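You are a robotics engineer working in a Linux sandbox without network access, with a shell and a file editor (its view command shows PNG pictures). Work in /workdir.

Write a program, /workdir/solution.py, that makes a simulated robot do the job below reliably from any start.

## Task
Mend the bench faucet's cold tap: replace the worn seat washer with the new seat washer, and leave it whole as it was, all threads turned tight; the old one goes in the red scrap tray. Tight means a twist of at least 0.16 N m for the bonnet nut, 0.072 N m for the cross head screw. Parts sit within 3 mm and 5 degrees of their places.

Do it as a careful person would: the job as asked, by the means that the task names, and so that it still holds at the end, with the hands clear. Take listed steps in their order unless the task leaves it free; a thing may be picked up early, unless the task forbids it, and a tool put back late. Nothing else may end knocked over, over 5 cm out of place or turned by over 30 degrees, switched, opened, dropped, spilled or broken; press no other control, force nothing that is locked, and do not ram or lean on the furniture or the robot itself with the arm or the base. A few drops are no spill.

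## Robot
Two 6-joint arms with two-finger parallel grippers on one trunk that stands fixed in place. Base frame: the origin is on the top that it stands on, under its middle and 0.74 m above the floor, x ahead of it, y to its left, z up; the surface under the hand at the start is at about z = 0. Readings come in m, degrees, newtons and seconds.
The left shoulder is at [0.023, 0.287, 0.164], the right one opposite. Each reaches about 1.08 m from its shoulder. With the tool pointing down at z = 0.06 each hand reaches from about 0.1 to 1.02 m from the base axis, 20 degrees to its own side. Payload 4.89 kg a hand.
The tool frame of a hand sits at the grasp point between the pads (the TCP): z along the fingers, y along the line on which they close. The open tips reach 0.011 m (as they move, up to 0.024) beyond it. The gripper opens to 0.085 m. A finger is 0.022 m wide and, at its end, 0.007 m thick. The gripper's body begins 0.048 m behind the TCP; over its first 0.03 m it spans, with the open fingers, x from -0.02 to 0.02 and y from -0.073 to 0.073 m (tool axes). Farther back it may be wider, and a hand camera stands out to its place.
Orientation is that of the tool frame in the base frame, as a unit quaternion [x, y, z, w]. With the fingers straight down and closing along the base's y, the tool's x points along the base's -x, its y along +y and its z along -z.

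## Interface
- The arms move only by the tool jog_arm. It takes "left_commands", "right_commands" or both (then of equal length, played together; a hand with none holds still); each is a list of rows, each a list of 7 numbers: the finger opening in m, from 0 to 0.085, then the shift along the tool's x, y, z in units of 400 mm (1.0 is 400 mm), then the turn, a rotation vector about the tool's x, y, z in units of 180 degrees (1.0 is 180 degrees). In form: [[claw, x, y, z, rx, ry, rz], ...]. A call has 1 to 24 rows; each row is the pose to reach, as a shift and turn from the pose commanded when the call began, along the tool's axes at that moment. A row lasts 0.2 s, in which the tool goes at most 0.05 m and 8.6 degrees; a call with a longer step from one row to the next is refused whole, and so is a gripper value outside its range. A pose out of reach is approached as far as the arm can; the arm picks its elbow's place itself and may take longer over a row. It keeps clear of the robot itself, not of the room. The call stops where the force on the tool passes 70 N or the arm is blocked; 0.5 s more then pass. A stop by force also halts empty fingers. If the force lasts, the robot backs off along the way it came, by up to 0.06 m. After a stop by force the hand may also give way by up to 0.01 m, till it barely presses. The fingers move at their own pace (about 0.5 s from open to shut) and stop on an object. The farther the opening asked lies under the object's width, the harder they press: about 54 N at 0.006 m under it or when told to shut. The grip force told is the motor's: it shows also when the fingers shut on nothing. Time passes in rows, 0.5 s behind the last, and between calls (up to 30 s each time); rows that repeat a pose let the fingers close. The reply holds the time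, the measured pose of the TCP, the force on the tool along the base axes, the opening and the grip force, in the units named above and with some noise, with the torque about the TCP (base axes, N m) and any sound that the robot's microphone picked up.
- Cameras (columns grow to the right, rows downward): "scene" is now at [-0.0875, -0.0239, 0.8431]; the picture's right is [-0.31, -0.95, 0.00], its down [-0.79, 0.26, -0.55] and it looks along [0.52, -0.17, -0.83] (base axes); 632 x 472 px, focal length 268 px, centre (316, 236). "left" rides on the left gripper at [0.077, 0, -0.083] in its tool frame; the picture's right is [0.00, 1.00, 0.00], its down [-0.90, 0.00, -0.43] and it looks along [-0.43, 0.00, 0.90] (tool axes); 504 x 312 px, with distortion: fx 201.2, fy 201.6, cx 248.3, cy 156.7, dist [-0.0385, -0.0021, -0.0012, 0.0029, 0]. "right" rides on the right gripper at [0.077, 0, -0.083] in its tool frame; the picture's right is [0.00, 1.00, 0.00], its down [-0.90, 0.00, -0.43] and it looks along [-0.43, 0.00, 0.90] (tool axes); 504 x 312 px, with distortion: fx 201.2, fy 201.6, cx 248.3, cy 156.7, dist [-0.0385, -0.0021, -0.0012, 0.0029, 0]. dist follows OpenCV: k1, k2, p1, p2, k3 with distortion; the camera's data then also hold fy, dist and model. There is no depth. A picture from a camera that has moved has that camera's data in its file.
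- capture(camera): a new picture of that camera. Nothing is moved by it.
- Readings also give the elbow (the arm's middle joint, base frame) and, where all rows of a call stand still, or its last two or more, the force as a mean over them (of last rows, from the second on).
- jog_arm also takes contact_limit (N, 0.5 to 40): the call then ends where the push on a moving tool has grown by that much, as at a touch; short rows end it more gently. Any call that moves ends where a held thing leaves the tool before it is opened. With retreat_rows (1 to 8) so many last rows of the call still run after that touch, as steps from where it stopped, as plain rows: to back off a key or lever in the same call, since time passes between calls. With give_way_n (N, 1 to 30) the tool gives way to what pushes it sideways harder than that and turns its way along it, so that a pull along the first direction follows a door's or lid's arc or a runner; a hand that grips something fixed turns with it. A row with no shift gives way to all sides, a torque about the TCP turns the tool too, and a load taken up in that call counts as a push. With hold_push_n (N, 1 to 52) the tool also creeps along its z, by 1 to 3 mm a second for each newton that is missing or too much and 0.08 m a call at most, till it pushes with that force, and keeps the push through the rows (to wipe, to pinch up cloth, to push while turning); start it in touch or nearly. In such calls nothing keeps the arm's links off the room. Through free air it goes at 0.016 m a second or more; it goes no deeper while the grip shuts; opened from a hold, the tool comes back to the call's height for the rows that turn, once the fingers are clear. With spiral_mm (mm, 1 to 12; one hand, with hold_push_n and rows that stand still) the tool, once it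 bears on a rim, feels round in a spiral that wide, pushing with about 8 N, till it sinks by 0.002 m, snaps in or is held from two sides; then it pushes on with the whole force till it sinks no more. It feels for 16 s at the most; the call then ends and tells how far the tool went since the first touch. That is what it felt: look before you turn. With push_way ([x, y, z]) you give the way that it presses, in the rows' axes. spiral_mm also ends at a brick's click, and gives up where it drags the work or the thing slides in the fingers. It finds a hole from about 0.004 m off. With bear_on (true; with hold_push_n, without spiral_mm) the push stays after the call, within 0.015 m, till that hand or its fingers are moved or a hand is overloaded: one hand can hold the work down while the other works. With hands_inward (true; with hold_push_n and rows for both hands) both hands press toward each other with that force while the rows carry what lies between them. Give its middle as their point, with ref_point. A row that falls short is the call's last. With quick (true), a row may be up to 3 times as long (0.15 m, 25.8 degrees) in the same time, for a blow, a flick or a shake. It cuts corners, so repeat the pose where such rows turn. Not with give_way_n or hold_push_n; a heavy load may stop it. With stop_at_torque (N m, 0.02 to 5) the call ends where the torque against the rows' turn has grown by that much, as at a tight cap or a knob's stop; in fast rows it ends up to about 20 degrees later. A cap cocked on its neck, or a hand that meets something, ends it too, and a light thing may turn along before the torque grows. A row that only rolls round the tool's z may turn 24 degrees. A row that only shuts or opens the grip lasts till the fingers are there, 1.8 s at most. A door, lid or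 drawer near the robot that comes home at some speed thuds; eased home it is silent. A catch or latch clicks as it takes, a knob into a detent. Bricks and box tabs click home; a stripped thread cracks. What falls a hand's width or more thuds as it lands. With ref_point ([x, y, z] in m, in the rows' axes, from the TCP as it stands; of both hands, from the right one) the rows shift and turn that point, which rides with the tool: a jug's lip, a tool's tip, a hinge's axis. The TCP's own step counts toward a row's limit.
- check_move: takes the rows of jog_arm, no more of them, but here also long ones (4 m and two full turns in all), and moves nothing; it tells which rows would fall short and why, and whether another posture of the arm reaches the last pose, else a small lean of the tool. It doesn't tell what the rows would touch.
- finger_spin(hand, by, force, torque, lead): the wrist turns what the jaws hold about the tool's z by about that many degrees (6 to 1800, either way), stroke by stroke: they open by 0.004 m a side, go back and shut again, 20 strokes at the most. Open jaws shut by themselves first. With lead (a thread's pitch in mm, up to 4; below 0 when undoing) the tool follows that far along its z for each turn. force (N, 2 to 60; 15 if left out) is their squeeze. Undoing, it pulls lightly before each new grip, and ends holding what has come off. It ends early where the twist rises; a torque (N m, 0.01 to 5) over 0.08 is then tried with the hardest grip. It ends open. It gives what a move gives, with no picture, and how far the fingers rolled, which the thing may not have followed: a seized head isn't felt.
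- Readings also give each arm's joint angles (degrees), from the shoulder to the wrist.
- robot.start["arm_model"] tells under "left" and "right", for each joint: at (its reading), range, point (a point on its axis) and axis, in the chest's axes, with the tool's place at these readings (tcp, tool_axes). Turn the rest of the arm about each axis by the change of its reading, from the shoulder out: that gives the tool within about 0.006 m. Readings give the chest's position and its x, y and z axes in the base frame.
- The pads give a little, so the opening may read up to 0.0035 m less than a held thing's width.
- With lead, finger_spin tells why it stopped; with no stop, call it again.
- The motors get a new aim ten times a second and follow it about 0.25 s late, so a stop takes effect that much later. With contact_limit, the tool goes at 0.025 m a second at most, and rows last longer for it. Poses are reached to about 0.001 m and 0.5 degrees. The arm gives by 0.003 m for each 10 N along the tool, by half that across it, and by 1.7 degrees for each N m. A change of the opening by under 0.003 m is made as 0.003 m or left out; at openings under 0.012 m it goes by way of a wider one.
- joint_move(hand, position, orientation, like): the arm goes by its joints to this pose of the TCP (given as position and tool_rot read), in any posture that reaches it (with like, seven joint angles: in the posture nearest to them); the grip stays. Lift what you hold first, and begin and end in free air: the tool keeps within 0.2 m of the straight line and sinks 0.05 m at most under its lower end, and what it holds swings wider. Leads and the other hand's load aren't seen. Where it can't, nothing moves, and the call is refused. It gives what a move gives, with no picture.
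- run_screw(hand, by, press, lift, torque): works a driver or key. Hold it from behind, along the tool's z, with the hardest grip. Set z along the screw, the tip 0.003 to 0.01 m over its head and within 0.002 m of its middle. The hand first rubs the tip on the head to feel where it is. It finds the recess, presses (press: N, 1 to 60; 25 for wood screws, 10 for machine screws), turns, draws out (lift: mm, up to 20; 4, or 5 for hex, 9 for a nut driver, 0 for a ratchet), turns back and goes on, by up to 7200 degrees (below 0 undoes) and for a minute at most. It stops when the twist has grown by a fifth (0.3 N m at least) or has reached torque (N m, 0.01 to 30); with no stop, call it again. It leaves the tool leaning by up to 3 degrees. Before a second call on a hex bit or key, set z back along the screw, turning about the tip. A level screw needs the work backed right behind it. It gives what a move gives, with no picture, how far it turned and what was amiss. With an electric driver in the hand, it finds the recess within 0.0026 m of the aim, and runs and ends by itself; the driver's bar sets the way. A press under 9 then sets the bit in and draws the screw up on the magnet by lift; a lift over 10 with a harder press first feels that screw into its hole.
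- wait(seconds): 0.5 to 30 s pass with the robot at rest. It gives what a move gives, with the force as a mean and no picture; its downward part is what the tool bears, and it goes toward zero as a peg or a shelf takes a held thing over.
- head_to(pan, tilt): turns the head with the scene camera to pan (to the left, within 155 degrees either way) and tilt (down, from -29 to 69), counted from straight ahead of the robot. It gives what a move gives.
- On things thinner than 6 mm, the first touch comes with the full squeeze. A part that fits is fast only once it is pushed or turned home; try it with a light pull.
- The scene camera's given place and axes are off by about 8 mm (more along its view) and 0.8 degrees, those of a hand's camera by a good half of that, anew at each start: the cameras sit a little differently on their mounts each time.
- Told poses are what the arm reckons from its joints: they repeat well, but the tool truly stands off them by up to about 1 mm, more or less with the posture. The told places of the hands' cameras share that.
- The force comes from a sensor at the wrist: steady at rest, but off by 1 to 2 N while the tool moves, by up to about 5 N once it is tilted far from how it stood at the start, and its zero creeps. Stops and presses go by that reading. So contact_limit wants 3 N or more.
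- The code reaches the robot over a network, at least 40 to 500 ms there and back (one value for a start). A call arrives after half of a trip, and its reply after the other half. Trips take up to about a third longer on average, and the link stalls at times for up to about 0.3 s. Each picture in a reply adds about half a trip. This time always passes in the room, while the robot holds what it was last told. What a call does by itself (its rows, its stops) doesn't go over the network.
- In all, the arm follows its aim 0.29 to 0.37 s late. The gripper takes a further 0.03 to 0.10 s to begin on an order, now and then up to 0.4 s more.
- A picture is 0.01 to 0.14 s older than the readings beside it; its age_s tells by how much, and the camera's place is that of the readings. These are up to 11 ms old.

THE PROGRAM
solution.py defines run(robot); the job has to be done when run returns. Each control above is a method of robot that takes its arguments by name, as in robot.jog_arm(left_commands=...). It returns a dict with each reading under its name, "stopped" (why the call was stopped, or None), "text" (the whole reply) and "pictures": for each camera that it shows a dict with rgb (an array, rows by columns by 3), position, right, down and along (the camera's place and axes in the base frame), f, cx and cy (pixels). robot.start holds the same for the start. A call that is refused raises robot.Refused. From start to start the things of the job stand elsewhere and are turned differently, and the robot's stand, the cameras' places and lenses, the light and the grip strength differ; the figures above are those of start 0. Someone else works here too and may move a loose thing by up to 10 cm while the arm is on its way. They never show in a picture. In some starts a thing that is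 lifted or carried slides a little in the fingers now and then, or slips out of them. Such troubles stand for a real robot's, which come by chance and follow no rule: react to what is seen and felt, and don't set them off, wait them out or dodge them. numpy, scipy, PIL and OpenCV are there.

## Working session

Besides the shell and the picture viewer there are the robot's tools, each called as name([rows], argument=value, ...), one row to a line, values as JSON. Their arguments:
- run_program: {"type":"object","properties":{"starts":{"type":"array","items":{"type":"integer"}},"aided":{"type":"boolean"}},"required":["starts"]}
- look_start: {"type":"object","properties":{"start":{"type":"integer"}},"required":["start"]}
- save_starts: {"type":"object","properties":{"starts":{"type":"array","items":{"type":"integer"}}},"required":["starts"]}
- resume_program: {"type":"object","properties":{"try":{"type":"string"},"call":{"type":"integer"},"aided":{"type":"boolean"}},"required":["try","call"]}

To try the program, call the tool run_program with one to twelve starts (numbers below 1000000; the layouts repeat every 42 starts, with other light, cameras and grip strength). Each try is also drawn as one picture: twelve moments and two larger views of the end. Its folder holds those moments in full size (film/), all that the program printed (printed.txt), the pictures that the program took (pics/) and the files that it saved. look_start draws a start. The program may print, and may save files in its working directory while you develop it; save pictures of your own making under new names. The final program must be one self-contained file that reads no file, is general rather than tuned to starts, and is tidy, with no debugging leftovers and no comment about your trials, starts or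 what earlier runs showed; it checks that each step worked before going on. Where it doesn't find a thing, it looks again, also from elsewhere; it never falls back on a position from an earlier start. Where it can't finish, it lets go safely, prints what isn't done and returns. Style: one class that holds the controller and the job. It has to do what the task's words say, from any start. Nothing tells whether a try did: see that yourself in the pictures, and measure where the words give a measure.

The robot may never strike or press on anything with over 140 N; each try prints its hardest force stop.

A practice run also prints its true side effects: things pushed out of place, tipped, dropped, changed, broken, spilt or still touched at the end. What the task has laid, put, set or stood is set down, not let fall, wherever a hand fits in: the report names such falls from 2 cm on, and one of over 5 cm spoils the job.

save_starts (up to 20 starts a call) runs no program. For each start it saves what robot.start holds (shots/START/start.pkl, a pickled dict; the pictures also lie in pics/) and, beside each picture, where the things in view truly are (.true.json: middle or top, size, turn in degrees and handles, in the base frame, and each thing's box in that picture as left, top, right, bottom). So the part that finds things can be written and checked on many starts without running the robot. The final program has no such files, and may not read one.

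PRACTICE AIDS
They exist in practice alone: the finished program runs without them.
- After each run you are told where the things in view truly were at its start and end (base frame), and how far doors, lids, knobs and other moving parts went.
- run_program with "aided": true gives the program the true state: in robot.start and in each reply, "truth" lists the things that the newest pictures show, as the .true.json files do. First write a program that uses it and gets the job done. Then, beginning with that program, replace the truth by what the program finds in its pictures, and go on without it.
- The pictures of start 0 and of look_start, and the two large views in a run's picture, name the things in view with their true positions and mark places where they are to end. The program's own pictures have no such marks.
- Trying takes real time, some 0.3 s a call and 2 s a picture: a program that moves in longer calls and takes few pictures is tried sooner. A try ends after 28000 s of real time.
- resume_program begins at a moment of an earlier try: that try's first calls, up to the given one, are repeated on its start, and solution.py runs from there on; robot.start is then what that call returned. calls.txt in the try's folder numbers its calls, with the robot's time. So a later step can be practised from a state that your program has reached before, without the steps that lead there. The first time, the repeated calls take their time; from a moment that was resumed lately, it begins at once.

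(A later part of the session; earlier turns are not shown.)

run_program(starts=[0,1,2,3,4,5,6,7,8,9,10,11], aided=true)

```text
start 0: the program ran to its end; ended at 4 s after 5 calls; force stops 0; side effects: none; picture: runs/024_start0/film.png
truly, at the start (base frame, m): bench faucet middle [0.255, 0.044, 0.077], turned -82.0 degrees; fluted cold handle middle [0.291, -0.002, 0.116], turned -82.0 degrees; blue button cap middle [0.291, -0.002, 0.144], turned -82.0 degrees; scrap top [0.316, -0.243, 0.004], turned -65.0 degrees; faucet leaflet middle [0.616, -0.011, 0.133], turned -86.0 degrees; short cross screwdriver middle [0.389, 0.34, 0.086], turned -87.0 degrees; red scrap tray middle [0.316, -0.243, 0.011], turned -65.0 degrees; faucet parts board middle [0.327, 0.357, 0.03], turned -87.0 degrees
truly, at the end (base frame, m): bench faucet middle [0.255, 0.044, 0.077], turned -82.0 degrees; new seat washer middle [0.196, 0.218, 0.007], turned 3.0 degrees; fluted cold handle middle [0.291, -0.002, 0.116], turned -82.0 degrees; blue button cap middle [0.291, -0.002, 0.144], turned -82.0 degrees; scrap top [0.316, -0.243, 0.004], turned -65.0 degrees; short cross screwdriver middle [0.389, 0.34, 0.086], turned -87.0 degrees; red scrap tray middle [0.316, -0.243, 0.011], turned -65.0 degrees; faucet parts board middle [0.327, 0.357, 0.03], turned -87.0 degrees

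start 1: the program ran to its end; ended at 5 s after 5 calls; force stops 0; side effects: none; picture: runs/024_start1/film.png
truly, at the start (base frame, m): bench faucet middle [0.37, -0.067, 0.077], turned -77.0 degrees; fluted cold handle middle [0.409, -0.11, 0.116], turned -77.0 degrees; blue button cap middle [0.409, -0.11, 0.144], turned -77.0 degrees; scrap top [0.302, -0.315, 0.004], turned -117.0 degrees; faucet leaflet middle [0.617, -0.075, 0.133], turned -90.0 degrees; short cross screwdriver middle [0.4, 0.221, 0.086], turned -86.0 degrees; red shop towel middle [0.323, -0.624, 0.018], its own corners [[0.279, -0.615, 0.001], [0.243, -0.682, 0.015], [0.362, -0.772, 0.003], [0.341, -0.497, 0.001]], 33% lying open
truly, at the end (base frame, m): bench faucet middle [0.37, -0.067, 0.077], turned -77.0 degrees; new seat washer middle [0.237, 0.138, 0.015], turned -81.0 degrees; fluted cold handle middle [0.409, -0.11, 0.116], turned -77.0 degrees; blue button cap middle [0.409, -0.11, 0.144], turned -77.0 degrees; scrap top [0.302, -0.315, 0.004], turned -117.0 degrees; short cross screwdriver middle [0.4, 0.221, 0.086], turned -86.0 degrees; faucet parts board middle [0.337, 0.235, 0.03], turned -86.0 degrees; red scrap tray middle [0.302, -0.315, 0.011], turned -117.0 degrees

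start 2: the program ran to its end; ended at 5 s after 5 calls; force stops 0; side effects: none; picture: runs/024_start2/film.png
truly, at the start (base frame, m): bench faucet middle [0.28, -0.101, 0.077], turned -89.0 degrees; fluted cold handle middle [0.31, -0.152, 0.116], turned -89.0 degrees; blue button cap middle [0.31, -0.152, 0.144], turned -89.0 degrees; scrap top [0.329, -0.403, 0.004], turned -112.0 degrees; faucet leaflet middle [0.621, -0.181, 0.133], turned -88.0 degrees; short cross screwdriver middle [0.352, 0.21, 0.086], turned -99.0 degrees; red shop towel middle [0.323, -0.674, 0.018], its own corners [[0.279, -0.665, 0.001], [0.243, -0.732, 0.015], [0.362, -0.822, 0.003], [0.341, -0.547, 0.001]], 33% lying open; red scrap tray middle [0.329, -0.403, 0.011], turned -112.0 degrees
truly, at the end (base frame, m): bench faucet middle [0.28, -0.101, 0.077], turned -89.0 degrees; new seat washer middle [0.272, 0.081, 0.006], turned -123.0 degrees; fluted cold handle middle [0.31, -0.152, 0.116], turned -89.0 degrees; blue button cap middle [0.31, -0.152, 0.144], turned -89.0 degrees; scrap top [0.329, -0.403, 0.004], turned -112.0 degrees; short cross screwdriver middle [0.352, 0.21, 0.086], turned -99.0 degrees; faucet parts board middle [0.294, 0.239, 0.03], turned -99.0 degrees; red scrap tray middle [0.329, -0.403, 0.011], turned -112.0 degrees; faucet leaflet middle [0.621, -0.181, 0.133], turned -88.0 degrees

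start 3: the program ran to its end; ended at 6 s after 5 calls; force stops 0; side effects: none; picture: runs/024_start3/film.png
truly, at the start (base frame, m): bench faucet middle [0.232, -0.174, 0.077], turned -128.0 degrees; fluted cold handle middle [0.224, -0.231, 0.116], turned -128.0 degrees; blue button cap middle [0.224, -0.231, 0.144], turned -128.0 degrees; faucet leaflet middle [0.525, -0.143, 0.133], turned -90.0 degrees; short cross screwdriver middle [0.32, 0.138, 0.086], turned -89.0 degrees
truly, at the end (base frame, m): bench faucet middle [0.232, -0.174, 0.077], turned -128.0 degrees; new seat washer middle [0.089, 0.104, 0.006], turned -39.0 degrees; fluted cold handle middle [0.224, -0.231, 0.116], turned -128.0 degrees; blue button cap middle [0.224, -0.231, 0.144], turned -128.0 degrees; scrap top [0.213, -0.446, 0.004], turned -88.0 degrees; short cross screwdriver middle [0.32, 0.138, 0.086], turned -89.0 degrees; faucet leaflet middle [0.525, -0.143, 0.133], turned -90.0 degrees; faucet parts board middle [0.259, 0.157, 0.03], turned -89.0 degrees

start 4: the program ran to its end; ended at 4 s after 5 calls; force stops 0; side effects: none; picture: runs/024_start4/film.png
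truly, at the start (base frame, m): bench faucet middle [0.301, 0.018, 0.077], turned -114.0 degrees; new seat washer middle [0.24, 0.387, 0.015], turned 81.0 degrees; fluted cold handle middle [0.308, -0.04, 0.116], turned -114.0 degrees; blue button cap middle [0.308, -0.04, 0.144], turned -114.0 degrees; scrap top [0.31, -0.283, 0.004], turned -103.0 degrees; faucet leaflet middle [0.616, 0.075, 0.133], turned -90.0 degrees; short cross screwdriver middle [0.376, 0.357, 0.086], turned -80.0 degrees; red scrap tray middle [0.31, -0.283, 0.011], turned -103.0 degrees
truly, at the end (base frame, m): bench faucet middle [0.301, 0.018, 0.077], turned -114.0 degrees; new seat washer middle [0.24, 0.387, 0.015], turned 81.0 degrees; fluted cold handle middle [0.308, -0.04, 0.116], turned -114.0 degrees; blue button cap middle [0.308, -0.04, 0.144], turned -114.0 degrees; scrap top [0.31, -0.283, 0.004], turned -103.0 degrees; short cross screwdriver middle [0.376, 0.357, 0.086], turned -80.0 degrees; red scrap tray middle [0.31, -0.283, 0.011], turned -103.0 degrees; faucet parts board middle [0.312, 0.366, 0.03], turned -80.0 degrees

start 5: the program ran to its end; ended at 4 s after 5 calls; force stops 0; side effects: none; picture: runs/024_start5/film.png
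truly, at the start (base frame, m): bench faucet middle [0.306, 0.067, 0.077], turned -137.0 degrees; fluted cold handle middle [0.289, 0.011, 0.116], turned -137.0 degrees; blue button cap middle [0.289, 0.011, 0.144], turned -137.0 degrees; scrap top [0.34, -0.205, 0.004], turned -120.0 degrees; short cross screwdriver middle [0.445, 0.379, 0.086], turned -98.0 degrees; faucet leaflet middle [0.614, -0.009, 0.133], turned -92.0 degrees; faucet parts board middle [0.387, 0.407, 0.03], turned -98.0 degrees; red scrap tray middle [0.34, -0.205, 0.011], turned -120.0 degrees
truly, at the end (base frame, m): bench faucet middle [0.306, 0.067, 0.077], turned -137.0 degrees; new seat washer middle [0.276, 0.421, 0.015], turned -169.0 degrees; fluted cold handle middle [0.289, 0.011, 0.116], turned -137.0 degrees; blue button cap middle [0.289, 0.011, 0.144], turned -137.0 degrees; scrap top [0.34, -0.205, 0.004], turned -120.0 degrees; short cross screwdriver middle [0.445, 0.379, 0.086], turned -98.0 degrees; red scrap tray middle [0.34, -0.205, 0.011], turned -120.0 degrees; faucet parts board middle [0.387, 0.407, 0.03], turned -98.0 degrees

start 6: the program ran to its end; ended at 6 s after 5 calls; force stops 0; side effects: none; picture: runs/024_start6/film.png
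truly, at the start (base frame, m): bench faucet middle [0.266, 0.115, 0.077], turned -56.0 degrees; fluted cold handle middle [0.319, 0.089, 0.116], turned -56.0 degrees; blue button cap middle [0.319, 0.089, 0.144], turned -56.0 degrees; scrap top [0.318, -0.134, 0.004], turned -96.0 degrees; short cross screwdriver middle [0.423, 0.468, 0.086], turned -90.0 degrees; faucet leaflet middle [0.624, 0.096, 0.133], turned -90.0 degrees; red scrap tray middle [0.318, -0.134, 0.011], turned -96.0 degrees; faucet parts board middle [0.362, 0.487, 0.03], turned -90.0 degrees
truly, at the end (base frame, m): bench faucet middle [0.266, 0.115, 0.077], turned -56.0 degrees; new seat washer middle [0.231, 0.325, 0.006], turned 6.0 degrees; fluted cold handle middle [0.319, 0.089, 0.116], turned -56.0 degrees; blue button cap middle [0.319, 0.089, 0.144], turned -56.0 degrees; scrap top [0.318, -0.134, 0.004], turned -96.0 degrees; short cross screwdriver middle [0.423, 0.468, 0.086], turned -90.0 degrees; red scrap tray middle [0.318, -0.134, 0.011], turned -96.0 degrees; red shop towel middle [0.323, -0.424, 0.018], its own corners [[0.279, -0.415, 0.001], [0.243, -0.482, 0.015], [0.361, -0.573, 0.003], [0.341, -0.297, 0.001]], 33% lying open; faucet leaflet middle [0.624, 0.096, 0.133], turned -90.0 degrees

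start 7: the program ran to its end; ended at 5 s after 5 calls; force stops 0; side effects: none; picture: runs/024_start7/film.png
truly, at the start (base frame, m): bench faucet middle [0.289, -0.122, 0.077], turned -63.0 degrees; new seat washer middle [0.218, 0.09, 0.015], turned 100.0 degrees; fluted cold handle middle [0.338, -0.154, 0.116], turned -63.0 degrees; blue button cap middle [0.338, -0.154, 0.144], turned -63.0 degrees; scrap top [0.339, -0.388, 0.004], turned -73.0 degrees; red shop towel middle [0.323, -0.674, 0.018], its own corners [[0.279, -0.665, 0.001], [0.243, -0.732, 0.015], [0.362, -0.822, 0.003], [0.341, -0.547, 0.001]], 33% lying open; red scrap tray middle [0.339, -0.388, 0.011], turned -73.0 degrees; faucet leaflet middle [0.61, -0.012, 0.133], turned -85.0 degrees; short cross screwdriver middle [0.358, 0.215, 0.086], turned -81.0 degrees
truly, at the end (base frame, m): bench faucet middle [0.289, -0.122, 0.077], turned -63.0 degrees; new seat washer middle [0.218, 0.09, 0.015], turned 100.0 degrees; fluted cold handle middle [0.338, -0.154, 0.116], turned -63.0 degrees; blue button cap middle [0.338, -0.154, 0.144], turned -63.0 degrees; scrap top [0.339, -0.388, 0.004], turned -73.0 degrees; short cross screwdriver middle [0.358, 0.215, 0.086], turned -81.0 degrees; faucet parts board middle [0.294, 0.224, 0.03], turned -81.0 degrees; red scrap tray middle [0.339, -0.388, 0.011], turned -73.0 degrees

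start 8: the program ran to its end; ended at 5 s after 5 calls; force stops 0; side effects: none; picture: runs/024_start8/film.png
truly, at the start (base frame, m): bench faucet middle [0.376, -0.038, 0.077], turned -76.0 degrees; fluted cold handle middle [0.416, -0.08, 0.116], turned -76.0 degrees; blue button cap middle [0.416, -0.08, 0.144], turned -76.0 degrees; scrap top [0.338, -0.338, 0.004], turned -113.0 degrees; short cross screwdriver middle [0.376, 0.261, 0.086], turned -94.0 degrees; red scrap tray middle [0.338, -0.338, 0.011], turned -113.0 degrees; faucet leaflet middle [0.625, -0.075, 0.133], turned -90.0 degrees; red shop towel middle [0.323, -0.624, 0.018], its own corners [[0.279, -0.615, 0.001], [0.243, -0.682, 0.015], [0.362, -0.772, 0.003], [0.341, -0.497, 0.001]], 33% lying open
truly, at the end (base frame, m): bench faucet middle [0.376, -0.038, 0.077], turned -76.0 degrees; new seat washer middle [0.201, 0.183, 0.015], turned 167.0 degrees; fluted cold handle middle [0.416, -0.08, 0.116], turned -76.0 degrees; blue button cap middle [0.416, -0.08, 0.144], turned -76.0 degrees; scrap top [0.338, -0.338, 0.004], turned -113.0 degrees; short cross screwdriver middle [0.376, 0.261, 0.086], turned -94.0 degrees; faucet parts board middle [0.316, 0.285, 0.03], turned -94.0 degrees; red scrap tray middle [0.338, -0.338, 0.011], turned -113.0 degrees

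start 9: the program ran to its end; ended at 7 s after 5 calls; force stops 0; side effects: none; picture: runs/024_start9/film.png
truly, at the start (base frame, m): bench faucet middle [0.189, -0.094, 0.077], turned -103.0 degrees; new seat washer middle [0.171, 0.141, 0.015], turned 90.0 degrees; fluted cold handle middle [0.206, -0.15, 0.116], turned -103.0 degrees; blue button cap middle [0.206, -0.15, 0.144], turned -103.0 degrees; scrap top [0.259, -0.427, 0.004], turned -53.0 degrees; faucet leaflet middle [0.548, 0.014, 0.133], turned -90.0 degrees; short cross screwdriver middle [0.315, 0.206, 0.086], turned -97.0 degrees
truly, at the end (base frame, m): bench faucet middle [0.189, -0.094, 0.077], turned -103.0 degrees; new seat washer middle [0.171, 0.141, 0.015], turned 90.0 degrees; fluted cold handle middle [0.206, -0.15, 0.116], turned -103.0 degrees; blue button cap middle [0.206, -0.15, 0.144], turned -103.0 degrees; scrap top [0.259, -0.427, 0.004], turned -53.0 degrees; short cross screwdriver middle [0.315, 0.206, 0.086], turned -97.0 degrees; faucet parts board middle [0.257, 0.233, 0.03], turned -97.0 degrees; red scrap tray middle [0.259, -0.427, 0.011], turned -53.0 degrees; faucet leaflet middle [0.548, 0.014, 0.133], turned -90.0 degrees

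start 10: the program ran to its end; ended at 5 s after 5 calls; force stops 0; side effects: none; picture: runs/024_start10/film.png
truly, at the start (base frame, m): bench faucet middle [0.238, 0.141, 0.077], turned -54.0 degrees; new seat washer middle [0.205, 0.394, 0.015], turned 97.0 degrees; fluted cold handle middle [0.291, 0.117, 0.116], turned -54.0 degrees; blue button cap middle [0.291, 0.117, 0.144], turned -54.0 degrees; scrap top [0.306, -0.132, 0.004], turned -63.0 degrees; short cross screwdriver middle [0.368, 0.48, 0.086], turned -74.0 degrees; faucet leaflet middle [0.623, 0.133, 0.133], turned -88.0 degrees; faucet parts board middle [0.304, 0.482, 0.03], turned -74.0 degrees; red scrap tray middle [0.306, -0.132, 0.011], turned -63.0 degrees
truly, at the end (base frame, m): bench faucet middle [0.238, 0.141, 0.077], turned -54.0 degrees; new seat washer middle [0.205, 0.394, 0.015], turned 97.0 degrees; fluted cold handle middle [0.291, 0.117, 0.116], turned -54.0 degrees; blue button cap middle [0.291, 0.117, 0.144], turned -54.0 degrees; scrap top [0.306, -0.132, 0.004], turned -63.0 degrees; short cross screwdriver middle [0.368, 0.48, 0.086], turned -74.0 degrees; red scrap tray middle [0.306, -0.132, 0.011], turned -63.0 degrees; red shop towel middle [0.323, -0.424, 0.018], its own corners [[0.279, -0.415, 0.001], [0.243, -0.482, 0.015], [0.361, -0.573, 0.003], [0.341, -0.297, 0.001]], 33% lying open; faucet leaflet middle [0.623, 0.133, 0.133], turned -88.0 degrees

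start 11: the program ran to its end; ended at 6 s after 5 calls; force stops 0; side effects: none; picture: runs/024_start11/film.png
truly, at the start (base frame, m): bench faucet middle [0.205, -0.166, 0.077], turned -78.0 degrees; fluted cold handle middle [0.244, -0.21, 0.116], turned -78.0 degrees; blue button cap middle [0.244, -0.21, 0.144], turned -78.0 degrees; scrap top [0.244, -0.456, 0.004], turned -108.0 degrees; faucet leaflet middle [0.515, -0.215, 0.133], turned -90.0 degrees; short cross screwdriver middle [0.324, 0.135, 0.086], turned -90.0 degrees; red scrap tray middle [0.244, -0.456, 0.011], turned -108.0 degrees; red shop towel middle [0.223, -0.724, 0.018], its own corners [[0.179, -0.715, 0.001], [0.144, -0.782, 0.015], [0.262, -0.872, 0.003], [0.241, -0.597, 0.001]], 33% lying open
truly, at the end (base frame, m): bench faucet middle [0.205, -0.166, 0.077], turned -78.0 degrees; new seat washer middle [0.086, 0.131, 0.006], turned 158.0 degrees; fluted cold handle middle [0.244, -0.21, 0.116], turned -78.0 degrees; blue button cap middle [0.244, -0.21, 0.144], turned -78.0 degrees; scrap top [0.244, -0.456, 0.004], turned -108.0 degrees; short cross screwdriver middle [0.324, 0.135, 0.086], turned -90.0 degrees; faucet leaflet middle [0.515, -0.215, 0.133], turned -90.0 degrees; faucet parts board middle [0.263, 0.154, 0.03], turned -90.0 degrees
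```

run_program(starts=[12,13,14,15,16,17,18,19,20,21,22,23], aided=true)

```text
start 12: the program ran to its end; ended at 6 s after 5 calls; force stops 0; side effects: none; picture: runs/025_start12/film.png
truly, at the start (base frame, m): bench faucet middle [0.26, 0.065, 0.077], turned -61.0 degrees; fluted cold handle middle [0.31, 0.034, 0.116], turned -61.0 degrees; blue button cap middle [0.31, 0.034, 0.144], turned -61.0 degrees; scrap top [0.298, -0.24, 0.004], turned -69.0 degrees; short cross screwdriver middle [0.396, 0.371, 0.086], turned -85.0 degrees; faucet leaflet middle [0.623, 0.051, 0.133], turned -91.0 degrees; red scrap tray middle [0.298, -0.24, 0.011], turned -69.0 degrees; faucet parts board middle [0.333, 0.385, 0.03], turned -85.0 degrees
truly, at the end (base frame, m): bench faucet middle [0.26, 0.065, 0.077], turned -61.0 degrees; new seat washer middle [0.263, 0.387, 0.015], turned 147.0 degrees; fluted cold handle middle [0.31, 0.034, 0.116], turned -61.0 degrees; blue button cap middle [0.31, 0.034, 0.144], turned -61.0 degrees; scrap top [0.298, -0.24, 0.004], turned -69.0 degrees; short cross screwdriver middle [0.396, 0.371, 0.086], turned -85.0 degrees; red scrap tray middle [0.298, -0.24, 0.011], turned -69.0 degrees; faucet parts board middle [0.333, 0.385, 0.03], turned -85.0 degrees

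start 13: the program ran to its end; ended at 7 s after 5 calls; force stops 0; side effects: none; picture: runs/025_start13/film.png
truly, at the start (base frame, m): bench faucet middle [0.272, -0.155, 0.077], turned -109.0 degrees; fluted cold handle middle [0.282, -0.212, 0.116], turned -109.0 degrees; blue button cap middle [0.282, -0.212, 0.144], turned -109.0 degrees; faucet leaflet middle [0.629, -0.217, 0.133], turned -89.0 degrees; short cross screwdriver middle [0.409, 0.19, 0.086], turned -86.0 degrees; red shop towel middle [0.323, -0.724, 0.018], its own corners [[0.279, -0.715, 0.001], [0.244, -0.782, 0.015], [0.362, -0.872, 0.003], [0.341, -0.597, 0.001]], 33% lying open
truly, at the end (base frame, m): bench faucet middle [0.272, -0.155, 0.077], turned -109.0 degrees; new seat washer middle [0.248, 0.044, 0.006], turned 90.0 degrees; fluted cold handle middle [0.282, -0.212, 0.116], turned -109.0 degrees; blue button cap middle [0.282, -0.212, 0.144], turned -109.0 degrees; scrap top [0.325, -0.439, 0.004], turned -102.0 degrees; short cross screwdriver middle [0.409, 0.19, 0.086], turned -86.0 degrees; faucet parts board middle [0.346, 0.205, 0.03], turned -86.0 degrees; faucet leaflet middle [0.629, -0.217, 0.133], turned -89.0 degrees; red scrap tray middle [0.325, -0.439, 0.011], turned -102.0 degrees

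start 14: the program ran to its end; ended at 4 s after 5 calls; force stops 0; side effects: none; picture: runs/025_start14/film.png
truly, at the start (base frame, m): bench faucet middle [0.348, -0.039, 0.077], turned -70.0 degrees; fluted cold handle middle [0.393, -0.077, 0.116], turned -70.0 degrees; blue button cap middle [0.393, -0.077, 0.144], turned -70.0 degrees; scrap top [0.298, -0.352, 0.004], turned -124.0 degrees; short cross screwdriver middle [0.369, 0.241, 0.086], turned -96.0 degrees; faucet leaflet middle [0.621, -0.025, 0.133], turned -90.0 degrees; red scrap tray middle [0.298, -0.352, 0.011], turned -124.0 degrees; faucet parts board middle [0.31, 0.267, 0.03], turned -96.0 degrees
truly, at the end (base frame, m): bench faucet middle [0.348, -0.039, 0.077], turned -70.0 degrees; new seat washer middle [0.222, 0.318, 0.015], turned 129.0 degrees; fluted cold handle middle [0.393, -0.077, 0.116], turned -70.0 degrees; blue button cap middle [0.393, -0.077, 0.144], turned -70.0 degrees; scrap top [0.298, -0.352, 0.004], turned -124.0 degrees; short cross screwdriver middle [0.369, 0.241, 0.086], turned -96.0 degrees; faucet parts board middle [0.31, 0.267, 0.03], turned -96.0 degrees; red scrap tray middle [0.298, -0.352, 0.011], turned -124.0 degrees

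start 15: the program ran to its end; ended at 4 s after 5 calls; force stops 0; side effects: none; picture: runs/025_start15/film.png
truly, at the start (base frame, m): bench faucet middle [0.2, -0.015, 0.077], turned -83.0 degrees; fluted cold handle middle [0.235, -0.062, 0.116], turned -83.0 degrees; blue button cap middle [0.235, -0.062, 0.144], turned -83.0 degrees; scrap top [0.245, -0.288, 0.004], turned -114.0 degrees; faucet leaflet middle [0.581, -0.002, 0.133], turned -90.0 degrees; short cross screwdriver middle [0.361, 0.291, 0.086], turned -90.0 degrees; red shop towel middle [0.273, -0.574, 0.018], its own corners [[0.229, -0.565, 0.001], [0.193, -0.632, 0.015], [0.312, -0.722, 0.003], [0.291, -0.447, 0.001]], 33% lying open
truly, at the end (base frame, m): bench faucet middle [0.2, -0.015, 0.077], turned -83.0 degrees; new seat washer middle [0.139, 0.242, 0.006], turned -107.0 degrees; fluted cold handle middle [0.235, -0.062, 0.116], turned -83.0 degrees; blue button cap middle [0.235, -0.062, 0.144], turned -83.0 degrees; scrap top [0.245, -0.288, 0.004], turned -114.0 degrees; short cross screwdriver middle [0.361, 0.291, 0.086], turned -90.0 degrees; faucet parts board middle [0.3, 0.31, 0.03], turned -90.0 degrees; red scrap tray middle [0.245, -0.288, 0.011], turned -114.0 degrees

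start 16: the program ran to its end; ended at 6 s after 5 calls; force stops 0; side effects: none; picture: runs/025_start16/film.png
truly, at the start (base frame, m): bench faucet middle [0.341, -0.088, 0.077], turned -96.0 degrees; fluted cold handle middle [0.364, -0.142, 0.116], turned -96.0 degrees; blue button cap middle [0.364, -0.142, 0.144], turned -96.0 degrees; scrap top [0.287, -0.431, 0.004], turned -102.0 degrees; faucet leaflet middle [0.571, -0.166, 0.133], turned -90.0 degrees; short cross screwdriver middle [0.365, 0.199, 0.086], turned -84.0 degrees
truly, at the end (base frame, m): bench faucet middle [0.341, -0.088, 0.077], turned -96.0 degrees; new seat washer middle [0.179, 0.097, 0.015], turned -9.0 degrees; fluted cold handle middle [0.364, -0.142, 0.116], turned -96.0 degrees; blue button cap middle [0.364, -0.142, 0.144], turned -96.0 degrees; scrap top [0.287, -0.431, 0.004], turned -102.0 degrees; short cross screwdriver middle [0.365, 0.199, 0.086], turned -84.0 degrees; faucet parts board middle [0.302, 0.212, 0.03], turned -84.0 degrees; faucet leaflet middle [0.571, -0.166, 0.133], turned -90.0 degrees; red scrap tray middle [0.287, -0.431, 0.011], turned -102.0 degrees

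start 17: the program ran to its end; ended at 4 s after 5 calls; force stops 0; side effects: none; picture: runs/025_start17/film.png
truly, at the start (base frame, m): bench faucet middle [0.384, 0.001, 0.077], turned -89.0 degrees; new seat washer middle [0.211, 0.312, 0.015], turned 93.0 degrees; fluted cold handle middle [0.414, -0.05, 0.116], turned -89.0 degrees; blue button cap middle [0.414, -0.05, 0.144], turned -89.0 degrees; scrap top [0.333, -0.288, 0.004], turned -110.0 degrees; faucet leaflet middle [0.625, 0.04, 0.133], turned -90.0 degrees; short cross screwdriver middle [0.415, 0.312, 0.086], turned -94.0 degrees; red scrap tray middle [0.333, -0.288, 0.011], turned -110.0 degrees
truly, at the end (base frame, m): bench faucet middle [0.384, 0.001, 0.077], turned -89.0 degrees; new seat washer middle [0.211, 0.312, 0.015], turned 93.0 degrees; fluted cold handle middle [0.414, -0.05, 0.116], turned -89.0 degrees; blue button cap middle [0.414, -0.05, 0.144], turned -89.0 degrees; scrap top [0.333, -0.288, 0.004], turned -110.0 degrees; short cross screwdriver middle [0.415, 0.312, 0.086], turned -94.0 degrees; red scrap tray middle [0.333, -0.288, 0.011], turned -110.0 degrees; faucet parts board middle [0.355, 0.336, 0.03], turned -94.0 degrees

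start 18: the program ran to its end; ended at 7 s after 5 calls; force stops 0; side effects: none; picture: runs/025_start18/film.png
truly, at the start (base frame, m): bench faucet middle [0.288, -0.182, 0.077], turned -124.0 degrees; fluted cold handle middle [0.283, -0.24, 0.116], turned -124.0 degrees; blue button cap middle [0.283, -0.24, 0.144], turned -124.0 degrees; scrap top [0.345, -0.46, 0.004], turned -91.0 degrees; faucet leaflet middle [0.625, -0.16, 0.133], turned -90.0 degrees; short cross screwdriver middle [0.347, 0.126, 0.086], turned -101.0 degrees; red shop towel middle [0.323, -0.724, 0.018], its own corners [[0.279, -0.715, 0.001], [0.244, -0.782, 0.015], [0.362, -0.872, 0.003], [0.341, -0.597, 0.001]], 33% lying open; red scrap tray middle [0.345, -0.46, 0.011], turned -91.0 degrees; faucet parts board middle [0.291, 0.157, 0.03], turned -101.0 degrees
truly, at the end (base frame, m): bench faucet middle [0.288, -0.182, 0.077], turned -124.0 degrees; new seat washer middle [0.191, 0.057, 0.015], turned 65.0 degrees; fluted cold handle middle [0.283, -0.24, 0.116], turned -124.0 degrees; blue button cap middle [0.283, -0.24, 0.144], turned -124.0 degrees; scrap top [0.345, -0.46, 0.004], turned -91.0 degrees; short cross screwdriver middle [0.347, 0.126, 0.086], turned -101.0 degrees; faucet parts board middle [0.291, 0.157, 0.03], turned -101.0 degrees; faucet leaflet middle [0.625, -0.16, 0.133], turned -90.0 degrees; red scrap tray middle [0.345, -0.46, 0.011], turned -91.0 degrees

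start 19: the program ran to its end; ended at 4 s after 5 calls; force stops 0; side effects: none; picture: runs/025_start19/film.png
truly, at the start (base frame, m): bench faucet middle [0.256, 0.079, 0.077], turned -74.0 degrees; fluted cold handle middle [0.297, 0.038, 0.116], turned -74.0 degrees; blue button cap middle [0.297, 0.038, 0.144], turned -74.0 degrees; scrap top [0.268, -0.202, 0.004], turned -90.0 degrees; short cross screwdriver middle [0.399, 0.418, 0.086], turned -91.0 degrees; faucet leaflet middle [0.567, 0.08, 0.133], turned -90.0 degrees; faucet parts board middle [0.338, 0.439, 0.03], turned -91.0 degrees
truly, at the end (base frame, m): bench faucet middle [0.256, 0.079, 0.077], turned -74.0 degrees; new seat washer middle [0.193, 0.342, 0.015], turned -83.0 degrees; fluted cold handle middle [0.297, 0.038, 0.116], turned -74.0 degrees; blue button cap middle [0.297, 0.038, 0.144], turned -74.0 degrees; scrap top [0.268, -0.202, 0.004], turned -90.0 degrees; short cross screwdriver middle [0.399, 0.418, 0.086], turned -91.0 degrees; red scrap tray middle [0.268, -0.202, 0.011], turned -90.0 degrees; faucet leaflet middle [0.567, 0.08, 0.133], turned -90.0 degrees; faucet parts board middle [0.338, 0.439, 0.03], turned -91.0 degrees; red shop towel middle [0.273, -0.474, 0.018], its own corners [[0.229, -0.465, 0.001], [0.193, -0.532, 0.015], [0.311, -0.623, 0.003], [0.291, -0.347, 0.001]], 33% lying open

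start 20: the program ran to its end; ended at 5 s after 5 calls; force stops 0; side effects: none; picture: runs/025_start20/film.png
truly, at the start (base frame, m): bench faucet middle [0.371, -0.133, 0.077], turned -86.0 degrees; fluted cold handle middle [0.404, -0.181, 0.116], turned -86.0 degrees; blue button cap middle [0.404, -0.181, 0.144], turned -86.0 degrees; scrap top [0.329, -0.427, 0.004], turned -99.0 degrees; short cross screwdriver middle [0.41, 0.143, 0.086], turned -92.0 degrees; faucet leaflet middle [0.632, -0.15, 0.133], turned -90.0 degrees; red shop towel middle [0.323, -0.724, 0.018], its own corners [[0.279, -0.715, 0.001], [0.244, -0.782, 0.015], [0.362, -0.872, 0.003], [0.341, -0.597, 0.001]], 33% lying open; faucet parts board middle [0.349, 0.164, 0.03], turned -92.0 degrees
truly, at the end (base frame, m): bench faucet middle [0.371, -0.133, 0.077], turned -86.0 degrees; new seat washer middle [0.17, 0.052, 0.006], turned 52.0 degrees; fluted cold handle middle [0.404, -0.181, 0.116], turned -86.0 degrees; blue button cap middle [0.404, -0.181, 0.144], turned -86.0 degrees; scrap top [0.329, -0.427, 0.004], turned -99.0 degrees; short cross screwdriver middle [0.41, 0.143, 0.086], turned -92.0 degrees; faucet parts board middle [0.349, 0.164, 0.03], turned -92.0 degrees; red scrap tray middle [0.329, -0.427, 0.011], turned -99.0 degrees; faucet leaflet middle [0.632, -0.15, 0.133], turned -90.0 degrees

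start 21: the program ran to its end; ended at 5 s after 5 calls; force stops 0; side effects: none; picture: runs/025_start21/film.png
truly, at the start (base frame, m): bench faucet middle [0.26, 0.196, 0.077], turned -52.0 degrees; new seat washer middle [0.188, 0.442, 0.015], turned 172.0 degrees; fluted cold handle middle [0.314, 0.174, 0.116], turned -52.0 degrees; blue button cap middle [0.314, 0.174, 0.144], turned -52.0 degrees; scrap top [0.253, -0.083, 0.004], turned -120.0 degrees; faucet leaflet middle [0.576, 0.221, 0.133], turned -91.0 degrees; short cross screwdriver middle [0.363, 0.529, 0.086], turned -94.0 degrees; red scrap tray middle [0.253, -0.083, 0.011], turned -120.0 degrees
truly, at the end (base frame, m): bench faucet middle [0.26, 0.196, 0.077], turned -52.0 degrees; new seat washer middle [0.188, 0.442, 0.015], turned 172.0 degrees; fluted cold handle middle [0.314, 0.174, 0.116], turned -52.0 degrees; blue button cap middle [0.314, 0.174, 0.144], turned -52.0 degrees; scrap top [0.253, -0.083, 0.004], turned -120.0 degrees; faucet leaflet middle [0.576, 0.221, 0.133], turned -91.0 degrees; short cross screwdriver middle [0.363, 0.529, 0.086], turned -94.0 degrees; red shop towel middle [0.273, -0.374, 0.018], its own corners [[0.229, -0.365, 0.001], [0.193, -0.432, 0.015], [0.311, -0.523, 0.003], [0.291, -0.247, 0.001]], 33% lying open; red scrap tray middle [0.253, -0.083, 0.011], turned -120.0 degrees

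start 22: the program ran to its end; ended at 6 s after 5 calls; force stops 0; side effects: none; picture: runs/025_start22/film.png
truly, at the start (base frame, m): bench faucet middle [0.26, -0.137, 0.077], turned -52.0 degrees; new seat washer middle [0.214, 0.115, 0.015], turned -72.0 degrees; fluted cold handle middle [0.315, -0.159, 0.116], turned -52.0 degrees; blue button cap middle [0.315, -0.159, 0.144], turned -52.0 degrees; scrap top [0.32, -0.429, 0.004], turned -100.0 degrees; faucet leaflet middle [0.616, -0.133, 0.133], turned -92.0 degrees; short cross screwdriver middle [0.399, 0.18, 0.086], turned -83.0 degrees; red scrap tray middle [0.32, -0.429, 0.011], turned -100.0 degrees; red shop towel middle [0.323, -0.674, 0.018], its own corners [[0.279, -0.665, 0.001], [0.243, -0.732, 0.015], [0.362, -0.822, 0.003], [0.341, -0.547, 0.001]], 33% lying open
truly, at the end (base frame, m): bench faucet middle [0.26, -0.137, 0.077], turned -52.0 degrees; new seat washer middle [0.214, 0.115, 0.015], turned -72.0 degrees; fluted cold handle middle [0.315, -0.159, 0.116], turned -52.0 degrees; blue button cap middle [0.315, -0.159, 0.144], turned -52.0 degrees; scrap top [0.32, -0.429, 0.004], turned -100.0 degrees; short cross screwdriver middle [0.399, 0.18, 0.086], turned -83.0 degrees; faucet parts board middle [0.335, 0.192, 0.03], turned -83.0 degrees; faucet leaflet middle [0.616, -0.133, 0.133], turned -92.0 degrees; red scrap tray middle [0.32, -0.429, 0.011], turned -100.0 degrees

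start 23: the program ran to its end; ended at 4 s after 5 calls; force stops 0; side effects: none; picture: runs/025_start23/film.png
truly, at the start (base frame, m): bench faucet middle [0.258, 0.055, 0.077], turned -70.0 degrees; fluted cold handle middle [0.303, 0.017, 0.116], turned -70.0 degrees; blue button cap middle [0.303, 0.017, 0.144], turned -70.0 degrees; scrap top [0.336, -0.266, 0.004], turned -116.0 degrees; short cross screwdriver middle [0.428, 0.38, 0.086], turned -99.0 degrees; faucet leaflet middle [0.618, 0.029, 0.133], turned -87.0 degrees; faucet parts board middle [0.371, 0.409, 0.03], turned -99.0 degrees; red scrap tray middle [0.336, -0.266, 0.011], turned -116.0 degrees
truly, at the end (base frame, m): bench faucet middle [0.258, 0.055, 0.077], turned -70.0 degrees; new seat washer middle [0.242, 0.41, 0.015], turned 107.0 degrees; fluted cold handle middle [0.303, 0.017, 0.116], turned -70.0 degrees; blue button cap middle [0.303, 0.017, 0.144], turned -70.0 degrees; scrap top [0.336, -0.266, 0.004], turned -116.0 degrees; short cross screwdriver middle [0.428, 0.38, 0.086], turned -99.0 degrees; red scrap tray middle [0.336, -0.266, 0.011], turned -116.0 degrees; faucet parts board middle [0.371, 0.409, 0.03], turned -99.0 degrees
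```

run_program(starts=[24,25,26,27,28,29,30,31,32,33,34,35], aided=true)

```text
start 24: the program ran to its end; ended at 7 s after 5 calls; force stops 0; side effects: none; picture: runs/026_start24/film.png
truly, at the start (base frame, m): bench faucet middle [0.305, -0.181, 0.077], turned -81.0 degrees; fluted cold handle middle [0.342, -0.226, 0.116], turned -81.0 degrees; blue button cap middle [0.342, -0.226, 0.144], turned -81.0 degrees; scrap top [0.304, -0.472, 0.004], turned -96.0 degrees; short cross screwdriver middle [0.394, 0.147, 0.086], turned -101.0 degrees; faucet leaflet middle [0.625, -0.16, 0.133], turned -90.0 degrees; red shop towel middle [0.323, -0.724, 0.018], its own corners [[0.279, -0.715, 0.001], [0.244, -0.782, 0.015], [0.362, -0.872, 0.003], [0.341, -0.597, 0.001]], 33% lying open
truly, at the end (base frame, m): bench faucet middle [0.305, -0.181, 0.077], turned -81.0 degrees; new seat washer middle [0.195, 0.074, 0.007], turned -12.0 degrees; fluted cold handle middle [0.342, -0.226, 0.116], turned -81.0 degrees; blue button cap middle [0.342, -0.226, 0.144], turned -81.0 degrees; scrap top [0.304, -0.472, 0.004], turned -96.0 degrees; short cross screwdriver middle [0.394, 0.147, 0.086], turned -101.0 degrees; faucet parts board middle [0.338, 0.178, 0.03], turned -101.0 degrees; faucet leaflet middle [0.625, -0.16, 0.133], turned -90.0 degrees

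start 25: the program ran to its end; ended at 4 s after 5 calls; force stops 0; side effects: none; picture: runs/026_start25/film.png
truly, at the start (base frame, m): bench faucet middle [0.245, 0.047, 0.077], turned -81.0 degrees; fluted cold handle middle [0.282, 0.001, 0.116], turned -81.0 degrees; blue button cap middle [0.282, 0.001, 0.144], turned -81.0 degrees; scrap top [0.317, -0.202, 0.004], turned -79.0 degrees; short cross screwdriver middle [0.425, 0.372, 0.086], turned -91.0 degrees; faucet leaflet middle [0.624, 0.019, 0.133], turned -91.0 degrees; faucet parts board middle [0.364, 0.392, 0.03], turned -91.0 degrees
truly, at the end (base frame, m): bench faucet middle [0.245, 0.047, 0.077], turned -81.0 degrees; new seat washer middle [0.221, 0.323, 0.015], turned 166.0 degrees; fluted cold handle middle [0.282, 0.001, 0.116], turned -81.0 degrees; blue button cap middle [0.282, 0.001, 0.144], turned -81.0 degrees; scrap top [0.317, -0.202, 0.004], turned -79.0 degrees; short cross screwdriver middle [0.425, 0.372, 0.086], turned -91.0 degrees; red scrap tray middle [0.317, -0.202, 0.011], turned -79.0 degrees; faucet parts board middle [0.364, 0.392, 0.03], turned -91.0 degrees

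start 26: the program ran to its end; ended at 6 s after 5 calls; force stops 0; side effects: none; picture: runs/026_start26/film.png
truly, at the start (base frame, m): bench faucet middle [0.232, -0.098, 0.077], turned -111.0 degrees; fluted cold handle middle [0.241, -0.156, 0.116], turned -111.0 degrees; blue button cap middle [0.241, -0.156, 0.144], turned -111.0 degrees; scrap top [0.275, -0.349, 0.004], turned -108.0 degrees; faucet leaflet middle [0.565, -0.171, 0.133], turned -92.0 degrees; short cross screwdriver middle [0.344, 0.201, 0.086], turned -96.0 degrees; red shop towel middle [0.273, -0.674, 0.018], its own corners [[0.229, -0.665, 0.001], [0.193, -0.732, 0.015], [0.311, -0.823, 0.003], [0.291, -0.547, 0.001]], 33% lying open
truly, at the end (base frame, m): bench faucet middle [0.232, -0.098, 0.077], turned -111.0 degrees; new seat washer middle [0.218, 0.237, 0.015], turned -102.0 degrees; fluted cold handle middle [0.241, -0.156, 0.116], turned -111.0 degrees; blue button cap middle [0.241, -0.156, 0.144], turned -111.0 degrees; scrap top [0.275, -0.349, 0.004], turned -108.0 degrees; short cross screwdriver middle [0.344, 0.201, 0.086], turned -96.0 degrees; faucet leaflet middle [0.565, -0.171, 0.133], turned -92.0 degrees; faucet parts board middle [0.285, 0.227, 0.03], turned -96.0 degrees; red scrap tray middle [0.275, -0.349, 0.011], turned -108.0 degrees

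start 27: the program ran to its end; ended at 6 s after 5 calls; force stops 0; side effects: none; picture: runs/026_start27/film.png
truly, at the start (base frame, m): bench faucet middle [0.243, -0.137, 0.077], turned -104.0 degrees; fluted cold handle middle [0.259, -0.193, 0.116], turned -104.0 degrees; blue button cap middle [0.259, -0.193, 0.144], turned -104.0 degrees; scrap top [0.299, -0.386, 0.004], turned -63.0 degrees; faucet leaflet middle [0.578, -0.2, 0.133], turned -89.0 degrees; short cross screwdriver middle [0.366, 0.13, 0.086], turned -89.0 degrees; red shop towel middle [0.273, -0.674, 0.018], its own corners [[0.229, -0.665, 0.001], [0.193, -0.732, 0.015], [0.312, -0.822, 0.003], [0.291, -0.547, 0.001]], 33% lying open; faucet parts board middle [0.304, 0.148, 0.03], turned -89.0 degrees; red scrap tray middle [0.299, -0.386, 0.011], turned -63.0 degrees
truly, at the end (base frame, m): bench faucet middle [0.243, -0.137, 0.077], turned -104.0 degrees; new seat washer middle [0.164, 0.088, 0.015], turned -88.0 degrees; fluted cold handle middle [0.259, -0.193, 0.116], turned -104.0 degrees; blue button cap middle [0.259, -0.193, 0.144], turned -104.0 degrees; scrap top [0.299, -0.386, 0.004], turned -63.0 degrees; short cross screwdriver middle [0.366, 0.13, 0.086], turned -89.0 degrees; faucet leaflet middle [0.578, -0.2, 0.133], turned -89.0 degrees; faucet parts board middle [0.304, 0.148, 0.03], turned -89.0 degrees; red scrap tray middle [0.299, -0.386, 0.011], turned -63.0 degrees

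start 28: the program ran to its end; ended at 6 s after 5 calls; force stops 0; side effects: none; picture: runs/026_start28/film.png
truly, at the start (base frame, m): bench faucet middle [0.309, -0.161, 0.077], turned -66.0 degrees; fluted cold handle middle [0.356, -0.195, 0.116], turned -66.0 degrees; blue button cap middle [0.356, -0.195, 0.144], turned -66.0 degrees; scrap top [0.322, -0.485, 0.004], turned -83.0 degrees; short cross screwdriver middle [0.351, 0.159, 0.086], turned -93.0 degrees; faucet leaflet middle [0.62, -0.185, 0.133], turned -88.0 degrees; red scrap tray middle [0.322, -0.485, 0.011], turned -83.0 degrees
truly, at the end (base frame, m): bench faucet middle [0.309, -0.161, 0.077], turned -66.0 degrees; new seat washer middle [0.188, 0.21, 0.015], turned 23.0 degrees; fluted cold handle middle [0.356, -0.195, 0.116], turned -66.0 degrees; blue button cap middle [0.356, -0.195, 0.144], turned -66.0 degrees; scrap top [0.322, -0.485, 0.004], turned -83.0 degrees; short cross screwdriver middle [0.351, 0.159, 0.086], turned -93.0 degrees; faucet parts board middle [0.291, 0.181, 0.03], turned -93.0 degrees; faucet leaflet middle [0.62, -0.185, 0.133], turned -88.0 degrees

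start 29: the program ran to its end; ended at 8 s after 5 calls; force stops 0; side effects: none; picture: runs/026_start29/film.png
truly, at the start (base frame, m): bench faucet middle [0.242, -0.075, 0.077], turned -64.0 degrees; fluted cold handle middle [0.291, -0.108, 0.116], turned -64.0 degrees; blue button cap middle [0.291, -0.108, 0.144], turned -64.0 degrees; scrap top [0.336, -0.357, 0.004], turned -74.0 degrees; faucet leaflet middle [0.614, -0.058, 0.133], turned -94.0 degrees; red shop towel middle [0.323, -0.624, 0.018], its own corners [[0.279, -0.615, 0.001], [0.243, -0.682, 0.015], [0.362, -0.772, 0.003], [0.341, -0.497, 0.001]], 33% lying open; short cross screwdriver middle [0.422, 0.288, 0.086], turned -91.0 degrees; red scrap tray middle [0.336, -0.357, 0.011], turned -74.0 degrees
truly, at the end (base frame, m): bench faucet middle [0.242, -0.075, 0.077], turned -64.0 degrees; new seat washer middle [0.199, 0.305, 0.007], turned 88.0 degrees; fluted cold handle middle [0.291, -0.108, 0.116], turned -64.0 degrees; blue button cap middle [0.291, -0.108, 0.144], turned -64.0 degrees; scrap top [0.336, -0.357, 0.004], turned -74.0 degrees; short cross screwdriver middle [0.422, 0.288, 0.086], turned -91.0 degrees; faucet parts board middle [0.361, 0.308, 0.03], turned -91.0 degrees; red scrap tray middle [0.336, -0.357, 0.011], turned -74.0 degrees

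start 30: the program ran to its end; ended at 6 s after 5 calls; force stops 0; side effects: none; picture: runs/026_start30/film.png
truly, at the start (base frame, m): bench faucet middle [0.31, -0.191, 0.077], turned -91.0 degrees; fluted cold handle middle [0.339, -0.242, 0.116], turned -91.0 degrees; blue button cap middle [0.339, -0.242, 0.144], turned -91.0 degrees; scrap top [0.3, -0.419, 0.004], turned -106.0 degrees; short cross screwdriver middle [0.32, 0.122, 0.086], turned -88.0 degrees; faucet leaflet middle [0.573, -0.146, 0.133], turned -87.0 degrees
truly, at the end (base frame, m): bench faucet middle [0.31, -0.191, 0.077], turned -91.0 degrees; new seat washer middle [0.153, 0.06, 0.015], turned 43.0 degrees; fluted cold handle middle [0.339, -0.242, 0.116], turned -91.0 degrees; blue button cap middle [0.339, -0.242, 0.144], turned -91.0 degrees; scrap top [0.3, -0.419, 0.004], turned -106.0 degrees; short cross screwdriver middle [0.32, 0.122, 0.086], turned -88.0 degrees; faucet leaflet middle [0.573, -0.146, 0.133], turned -87.0 degrees; faucet parts board middle [0.258, 0.139, 0.03], turned -88.0 degrees; red scrap tray middle [0.3, -0.419, 0.011], turned -106.0 degrees

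start 31: the program ran to its end; ended at 6 s after 5 calls; force stops 0; side effects: none; picture: runs/026_start31/film.png
truly, at the start (base frame, m): bench faucet middle [0.261, 0.063, 0.077], turned -130.0 degrees; fluted cold handle middle [0.251, 0.006, 0.116], turned -130.0 degrees; blue button cap middle [0.251, 0.006, 0.144], turned -130.0 degrees; scrap top [0.288, -0.216, 0.004], turned -112.0 degrees; faucet leaflet middle [0.566, 0.067, 0.133], turned -86.0 degrees; short cross screwdriver middle [0.352, 0.401, 0.086], turned -91.0 degrees; red scrap tray middle [0.288, -0.216, 0.011], turned -112.0 degrees
truly, at the end (base frame, m): bench faucet middle [0.261, 0.063, 0.077], turned -130.0 degrees; new seat washer middle [0.167, 0.34, 0.015], turned 164.0 degrees; fluted cold handle middle [0.251, 0.006, 0.116], turned -130.0 degrees; blue button cap middle [0.251, 0.006, 0.144], turned -130.0 degrees; scrap top [0.288, -0.216, 0.004], turned -112.0 degrees; short cross screwdriver middle [0.352, 0.401, 0.086], turned -91.0 degrees; red scrap tray middle [0.288, -0.216, 0.011], turned -112.0 degrees; faucet leaflet middle [0.566, 0.067, 0.133], turned -86.0 degrees; faucet parts board middle [0.291, 0.422, 0.03], turned -91.0 degrees; red shop towel middle [0.273, -0.474, 0.018], its own corners [[0.229, -0.465, 0.001], [0.193, -0.532, 0.015], [0.311, -0.623, 0.003], [0.291, -0.347, 0.001]], 33% lying open

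start 32: the program ran to its end; ended at 5 s after 5 calls; force stops 0; side effects: none; picture: runs/026_start32/film.png
truly, at the start (base frame, m): bench faucet middle [0.278, 0.15, 0.077], turned -79.0 degrees; fluted cold handle middle [0.316, 0.106, 0.116], turned -79.0 degrees; blue button cap middle [0.316, 0.106, 0.144], turned -79.0 degrees; scrap top [0.323, -0.18, 0.004], turned -103.0 degrees; short cross screwdriver middle [0.395, 0.47, 0.086], turned -99.0 degrees; faucet leaflet middle [0.625, 0.14, 0.133], turned -90.0 degrees; red scrap tray middle [0.323, -0.18, 0.011], turned -103.0 degrees
truly, at the end (base frame, m): bench faucet middle [0.278, 0.15, 0.077], turned -79.0 degrees; new seat washer middle [0.253, 0.511, 0.015], turned 131.0 degrees; fluted cold handle middle [0.316, 0.106, 0.116], turned -79.0 degrees; blue button cap middle [0.316, 0.106, 0.144], turned -79.0 degrees; scrap top [0.323, -0.18, 0.004], turned -103.0 degrees; short cross screwdriver middle [0.395, 0.47, 0.086], turned -99.0 degrees; red scrap tray middle [0.323, -0.18, 0.011], turned -103.0 degrees; red shop towel middle [0.323, -0.424, 0.018], its own corners [[0.279, -0.415, 0.001], [0.243, -0.482, 0.015], [0.361, -0.573, 0.003], [0.341, -0.297, 0.001]], 33% lying open; faucet leaflet middle [0.625, 0.14, 0.133], turned -90.0 degrees

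start 33: the program ran to its end; ended at 6 s after 5 calls; force stops 0; side effects: none; picture: runs/026_start33/film.png
truly, at the start (base frame, m): bench faucet middle [0.305, 0.141, 0.077], turned -89.0 degrees; new seat washer middle [0.25, 0.448, 0.015], turned -1.0 degrees; fluted cold handle middle [0.335, 0.091, 0.116], turned -89.0 degrees; blue button cap middle [0.335, 0.091, 0.144], turned -89.0 degrees; scrap top [0.312, -0.186, 0.004], turned -86.0 degrees; short cross screwdriver middle [0.422, 0.479, 0.086], turned -92.0 degrees; faucet parts board middle [0.361, 0.501, 0.03], turned -92.0 degrees; faucet leaflet middle [0.626, 0.116, 0.133], turned -89.0 degrees; red scrap tray middle [0.312, -0.186, 0.011], turned -86.0 degrees
truly, at the end (base frame, m): bench faucet middle [0.305, 0.141, 0.077], turned -89.0 degrees; new seat washer middle [0.25, 0.448, 0.015], turned -1.0 degrees; fluted cold handle middle [0.335, 0.091, 0.116], turned -89.0 degrees; blue button cap middle [0.335, 0.091, 0.144], turned -89.0 degrees; scrap top [0.312, -0.186, 0.004], turned -86.0 degrees; short cross screwdriver middle [0.422, 0.479, 0.086], turned -92.0 degrees; red scrap tray middle [0.312, -0.186, 0.011], turned -86.0 degrees; red shop towel middle [0.323, -0.424, 0.018], its own corners [[0.279, -0.415, 0.001], [0.243, -0.482, 0.015], [0.361, -0.573, 0.003], [0.341, -0.297, 0.001]], 33% lying open; faucet leaflet middle [0.626, 0.116, 0.133], turned -89.0 degrees

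start 34: the program ran to its end; ended at 4 s after 5 calls; force stops 0; side effects: none; picture: runs/026_start34/film.png
truly, at the start (base frame, m): bench faucet middle [0.272, -0.058, 0.077], turned -50.0 degrees; fluted cold handle middle [0.327, -0.078, 0.116], turned -50.0 degrees; blue button cap middle [0.327, -0.078, 0.144], turned -50.0 degrees; scrap top [0.336, -0.368, 0.004], turned -66.0 degrees; short cross screwdriver middle [0.407, 0.28, 0.086], turned -81.0 degrees; faucet leaflet middle [0.625, -0.06, 0.133], turned -90.0 degrees; red scrap tray middle [0.336, -0.368, 0.011], turned -66.0 degrees
truly, at the end (base frame, m): bench faucet middle [0.272, -0.058, 0.077], turned -50.0 degrees; new seat washer middle [0.231, 0.205, 0.015], turned -67.0 degrees; fluted cold handle middle [0.327, -0.078, 0.116], turned -50.0 degrees; blue button cap middle [0.327, -0.078, 0.144], turned -50.0 degrees; scrap top [0.336, -0.368, 0.004], turned -66.0 degrees; short cross screwdriver middle [0.407, 0.28, 0.086], turned -81.0 degrees; faucet parts board middle [0.343, 0.29, 0.03], turned -81.0 degrees; red scrap tray middle [0.336, -0.368, 0.011], turned -66.0 degrees

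start 35: the program ran to its end; ended at 7 s after 5 calls; force stops 0; side effects: none; picture: runs/026_start35/film.png
truly, at the start (base frame, m): bench faucet middle [0.265, 0.13, 0.077], turned -65.0 degrees; fluted cold handle middle [0.313, 0.096, 0.116], turned -65.0 degrees; blue button cap middle [0.313, 0.096, 0.144], turned -65.0 degrees; scrap top [0.303, -0.165, 0.004], turned -76.0 degrees; short cross screwdriver middle [0.419, 0.478, 0.086], turned -95.0 degrees; faucet leaflet middle [0.625, 0.14, 0.133], turned -90.0 degrees; faucet parts board middle [0.359, 0.503, 0.03], turned -95.0 degrees
truly, at the end (base frame, m): bench faucet middle [0.265, 0.13, 0.077], turned -65.0 degrees; new seat washer middle [0.174, 0.411, 0.006], turned -152.0 degrees; fluted cold handle middle [0.313, 0.096, 0.116], turned -65.0 degrees; blue button cap middle [0.313, 0.096, 0.144], turned -65.0 degrees; scrap top [0.303, -0.165, 0.004], turned -76.0 degrees; short cross screwdriver middle [0.419, 0.478, 0.086], turned -95.0 degrees; red scrap tray middle [0.303, -0.165, 0.011], turned -76.0 degrees; red shop towel middle [0.323, -0.424, 0.018], its own corners [[0.279, -0.415, 0.001], [0.243, -0.482, 0.015], [0.362, -0.572, 0.003], [0.341, -0.297, 0.001]], 33% lying open; faucet leaflet middle [0.625, 0.14, 0.133], turned -90.0 degrees
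```

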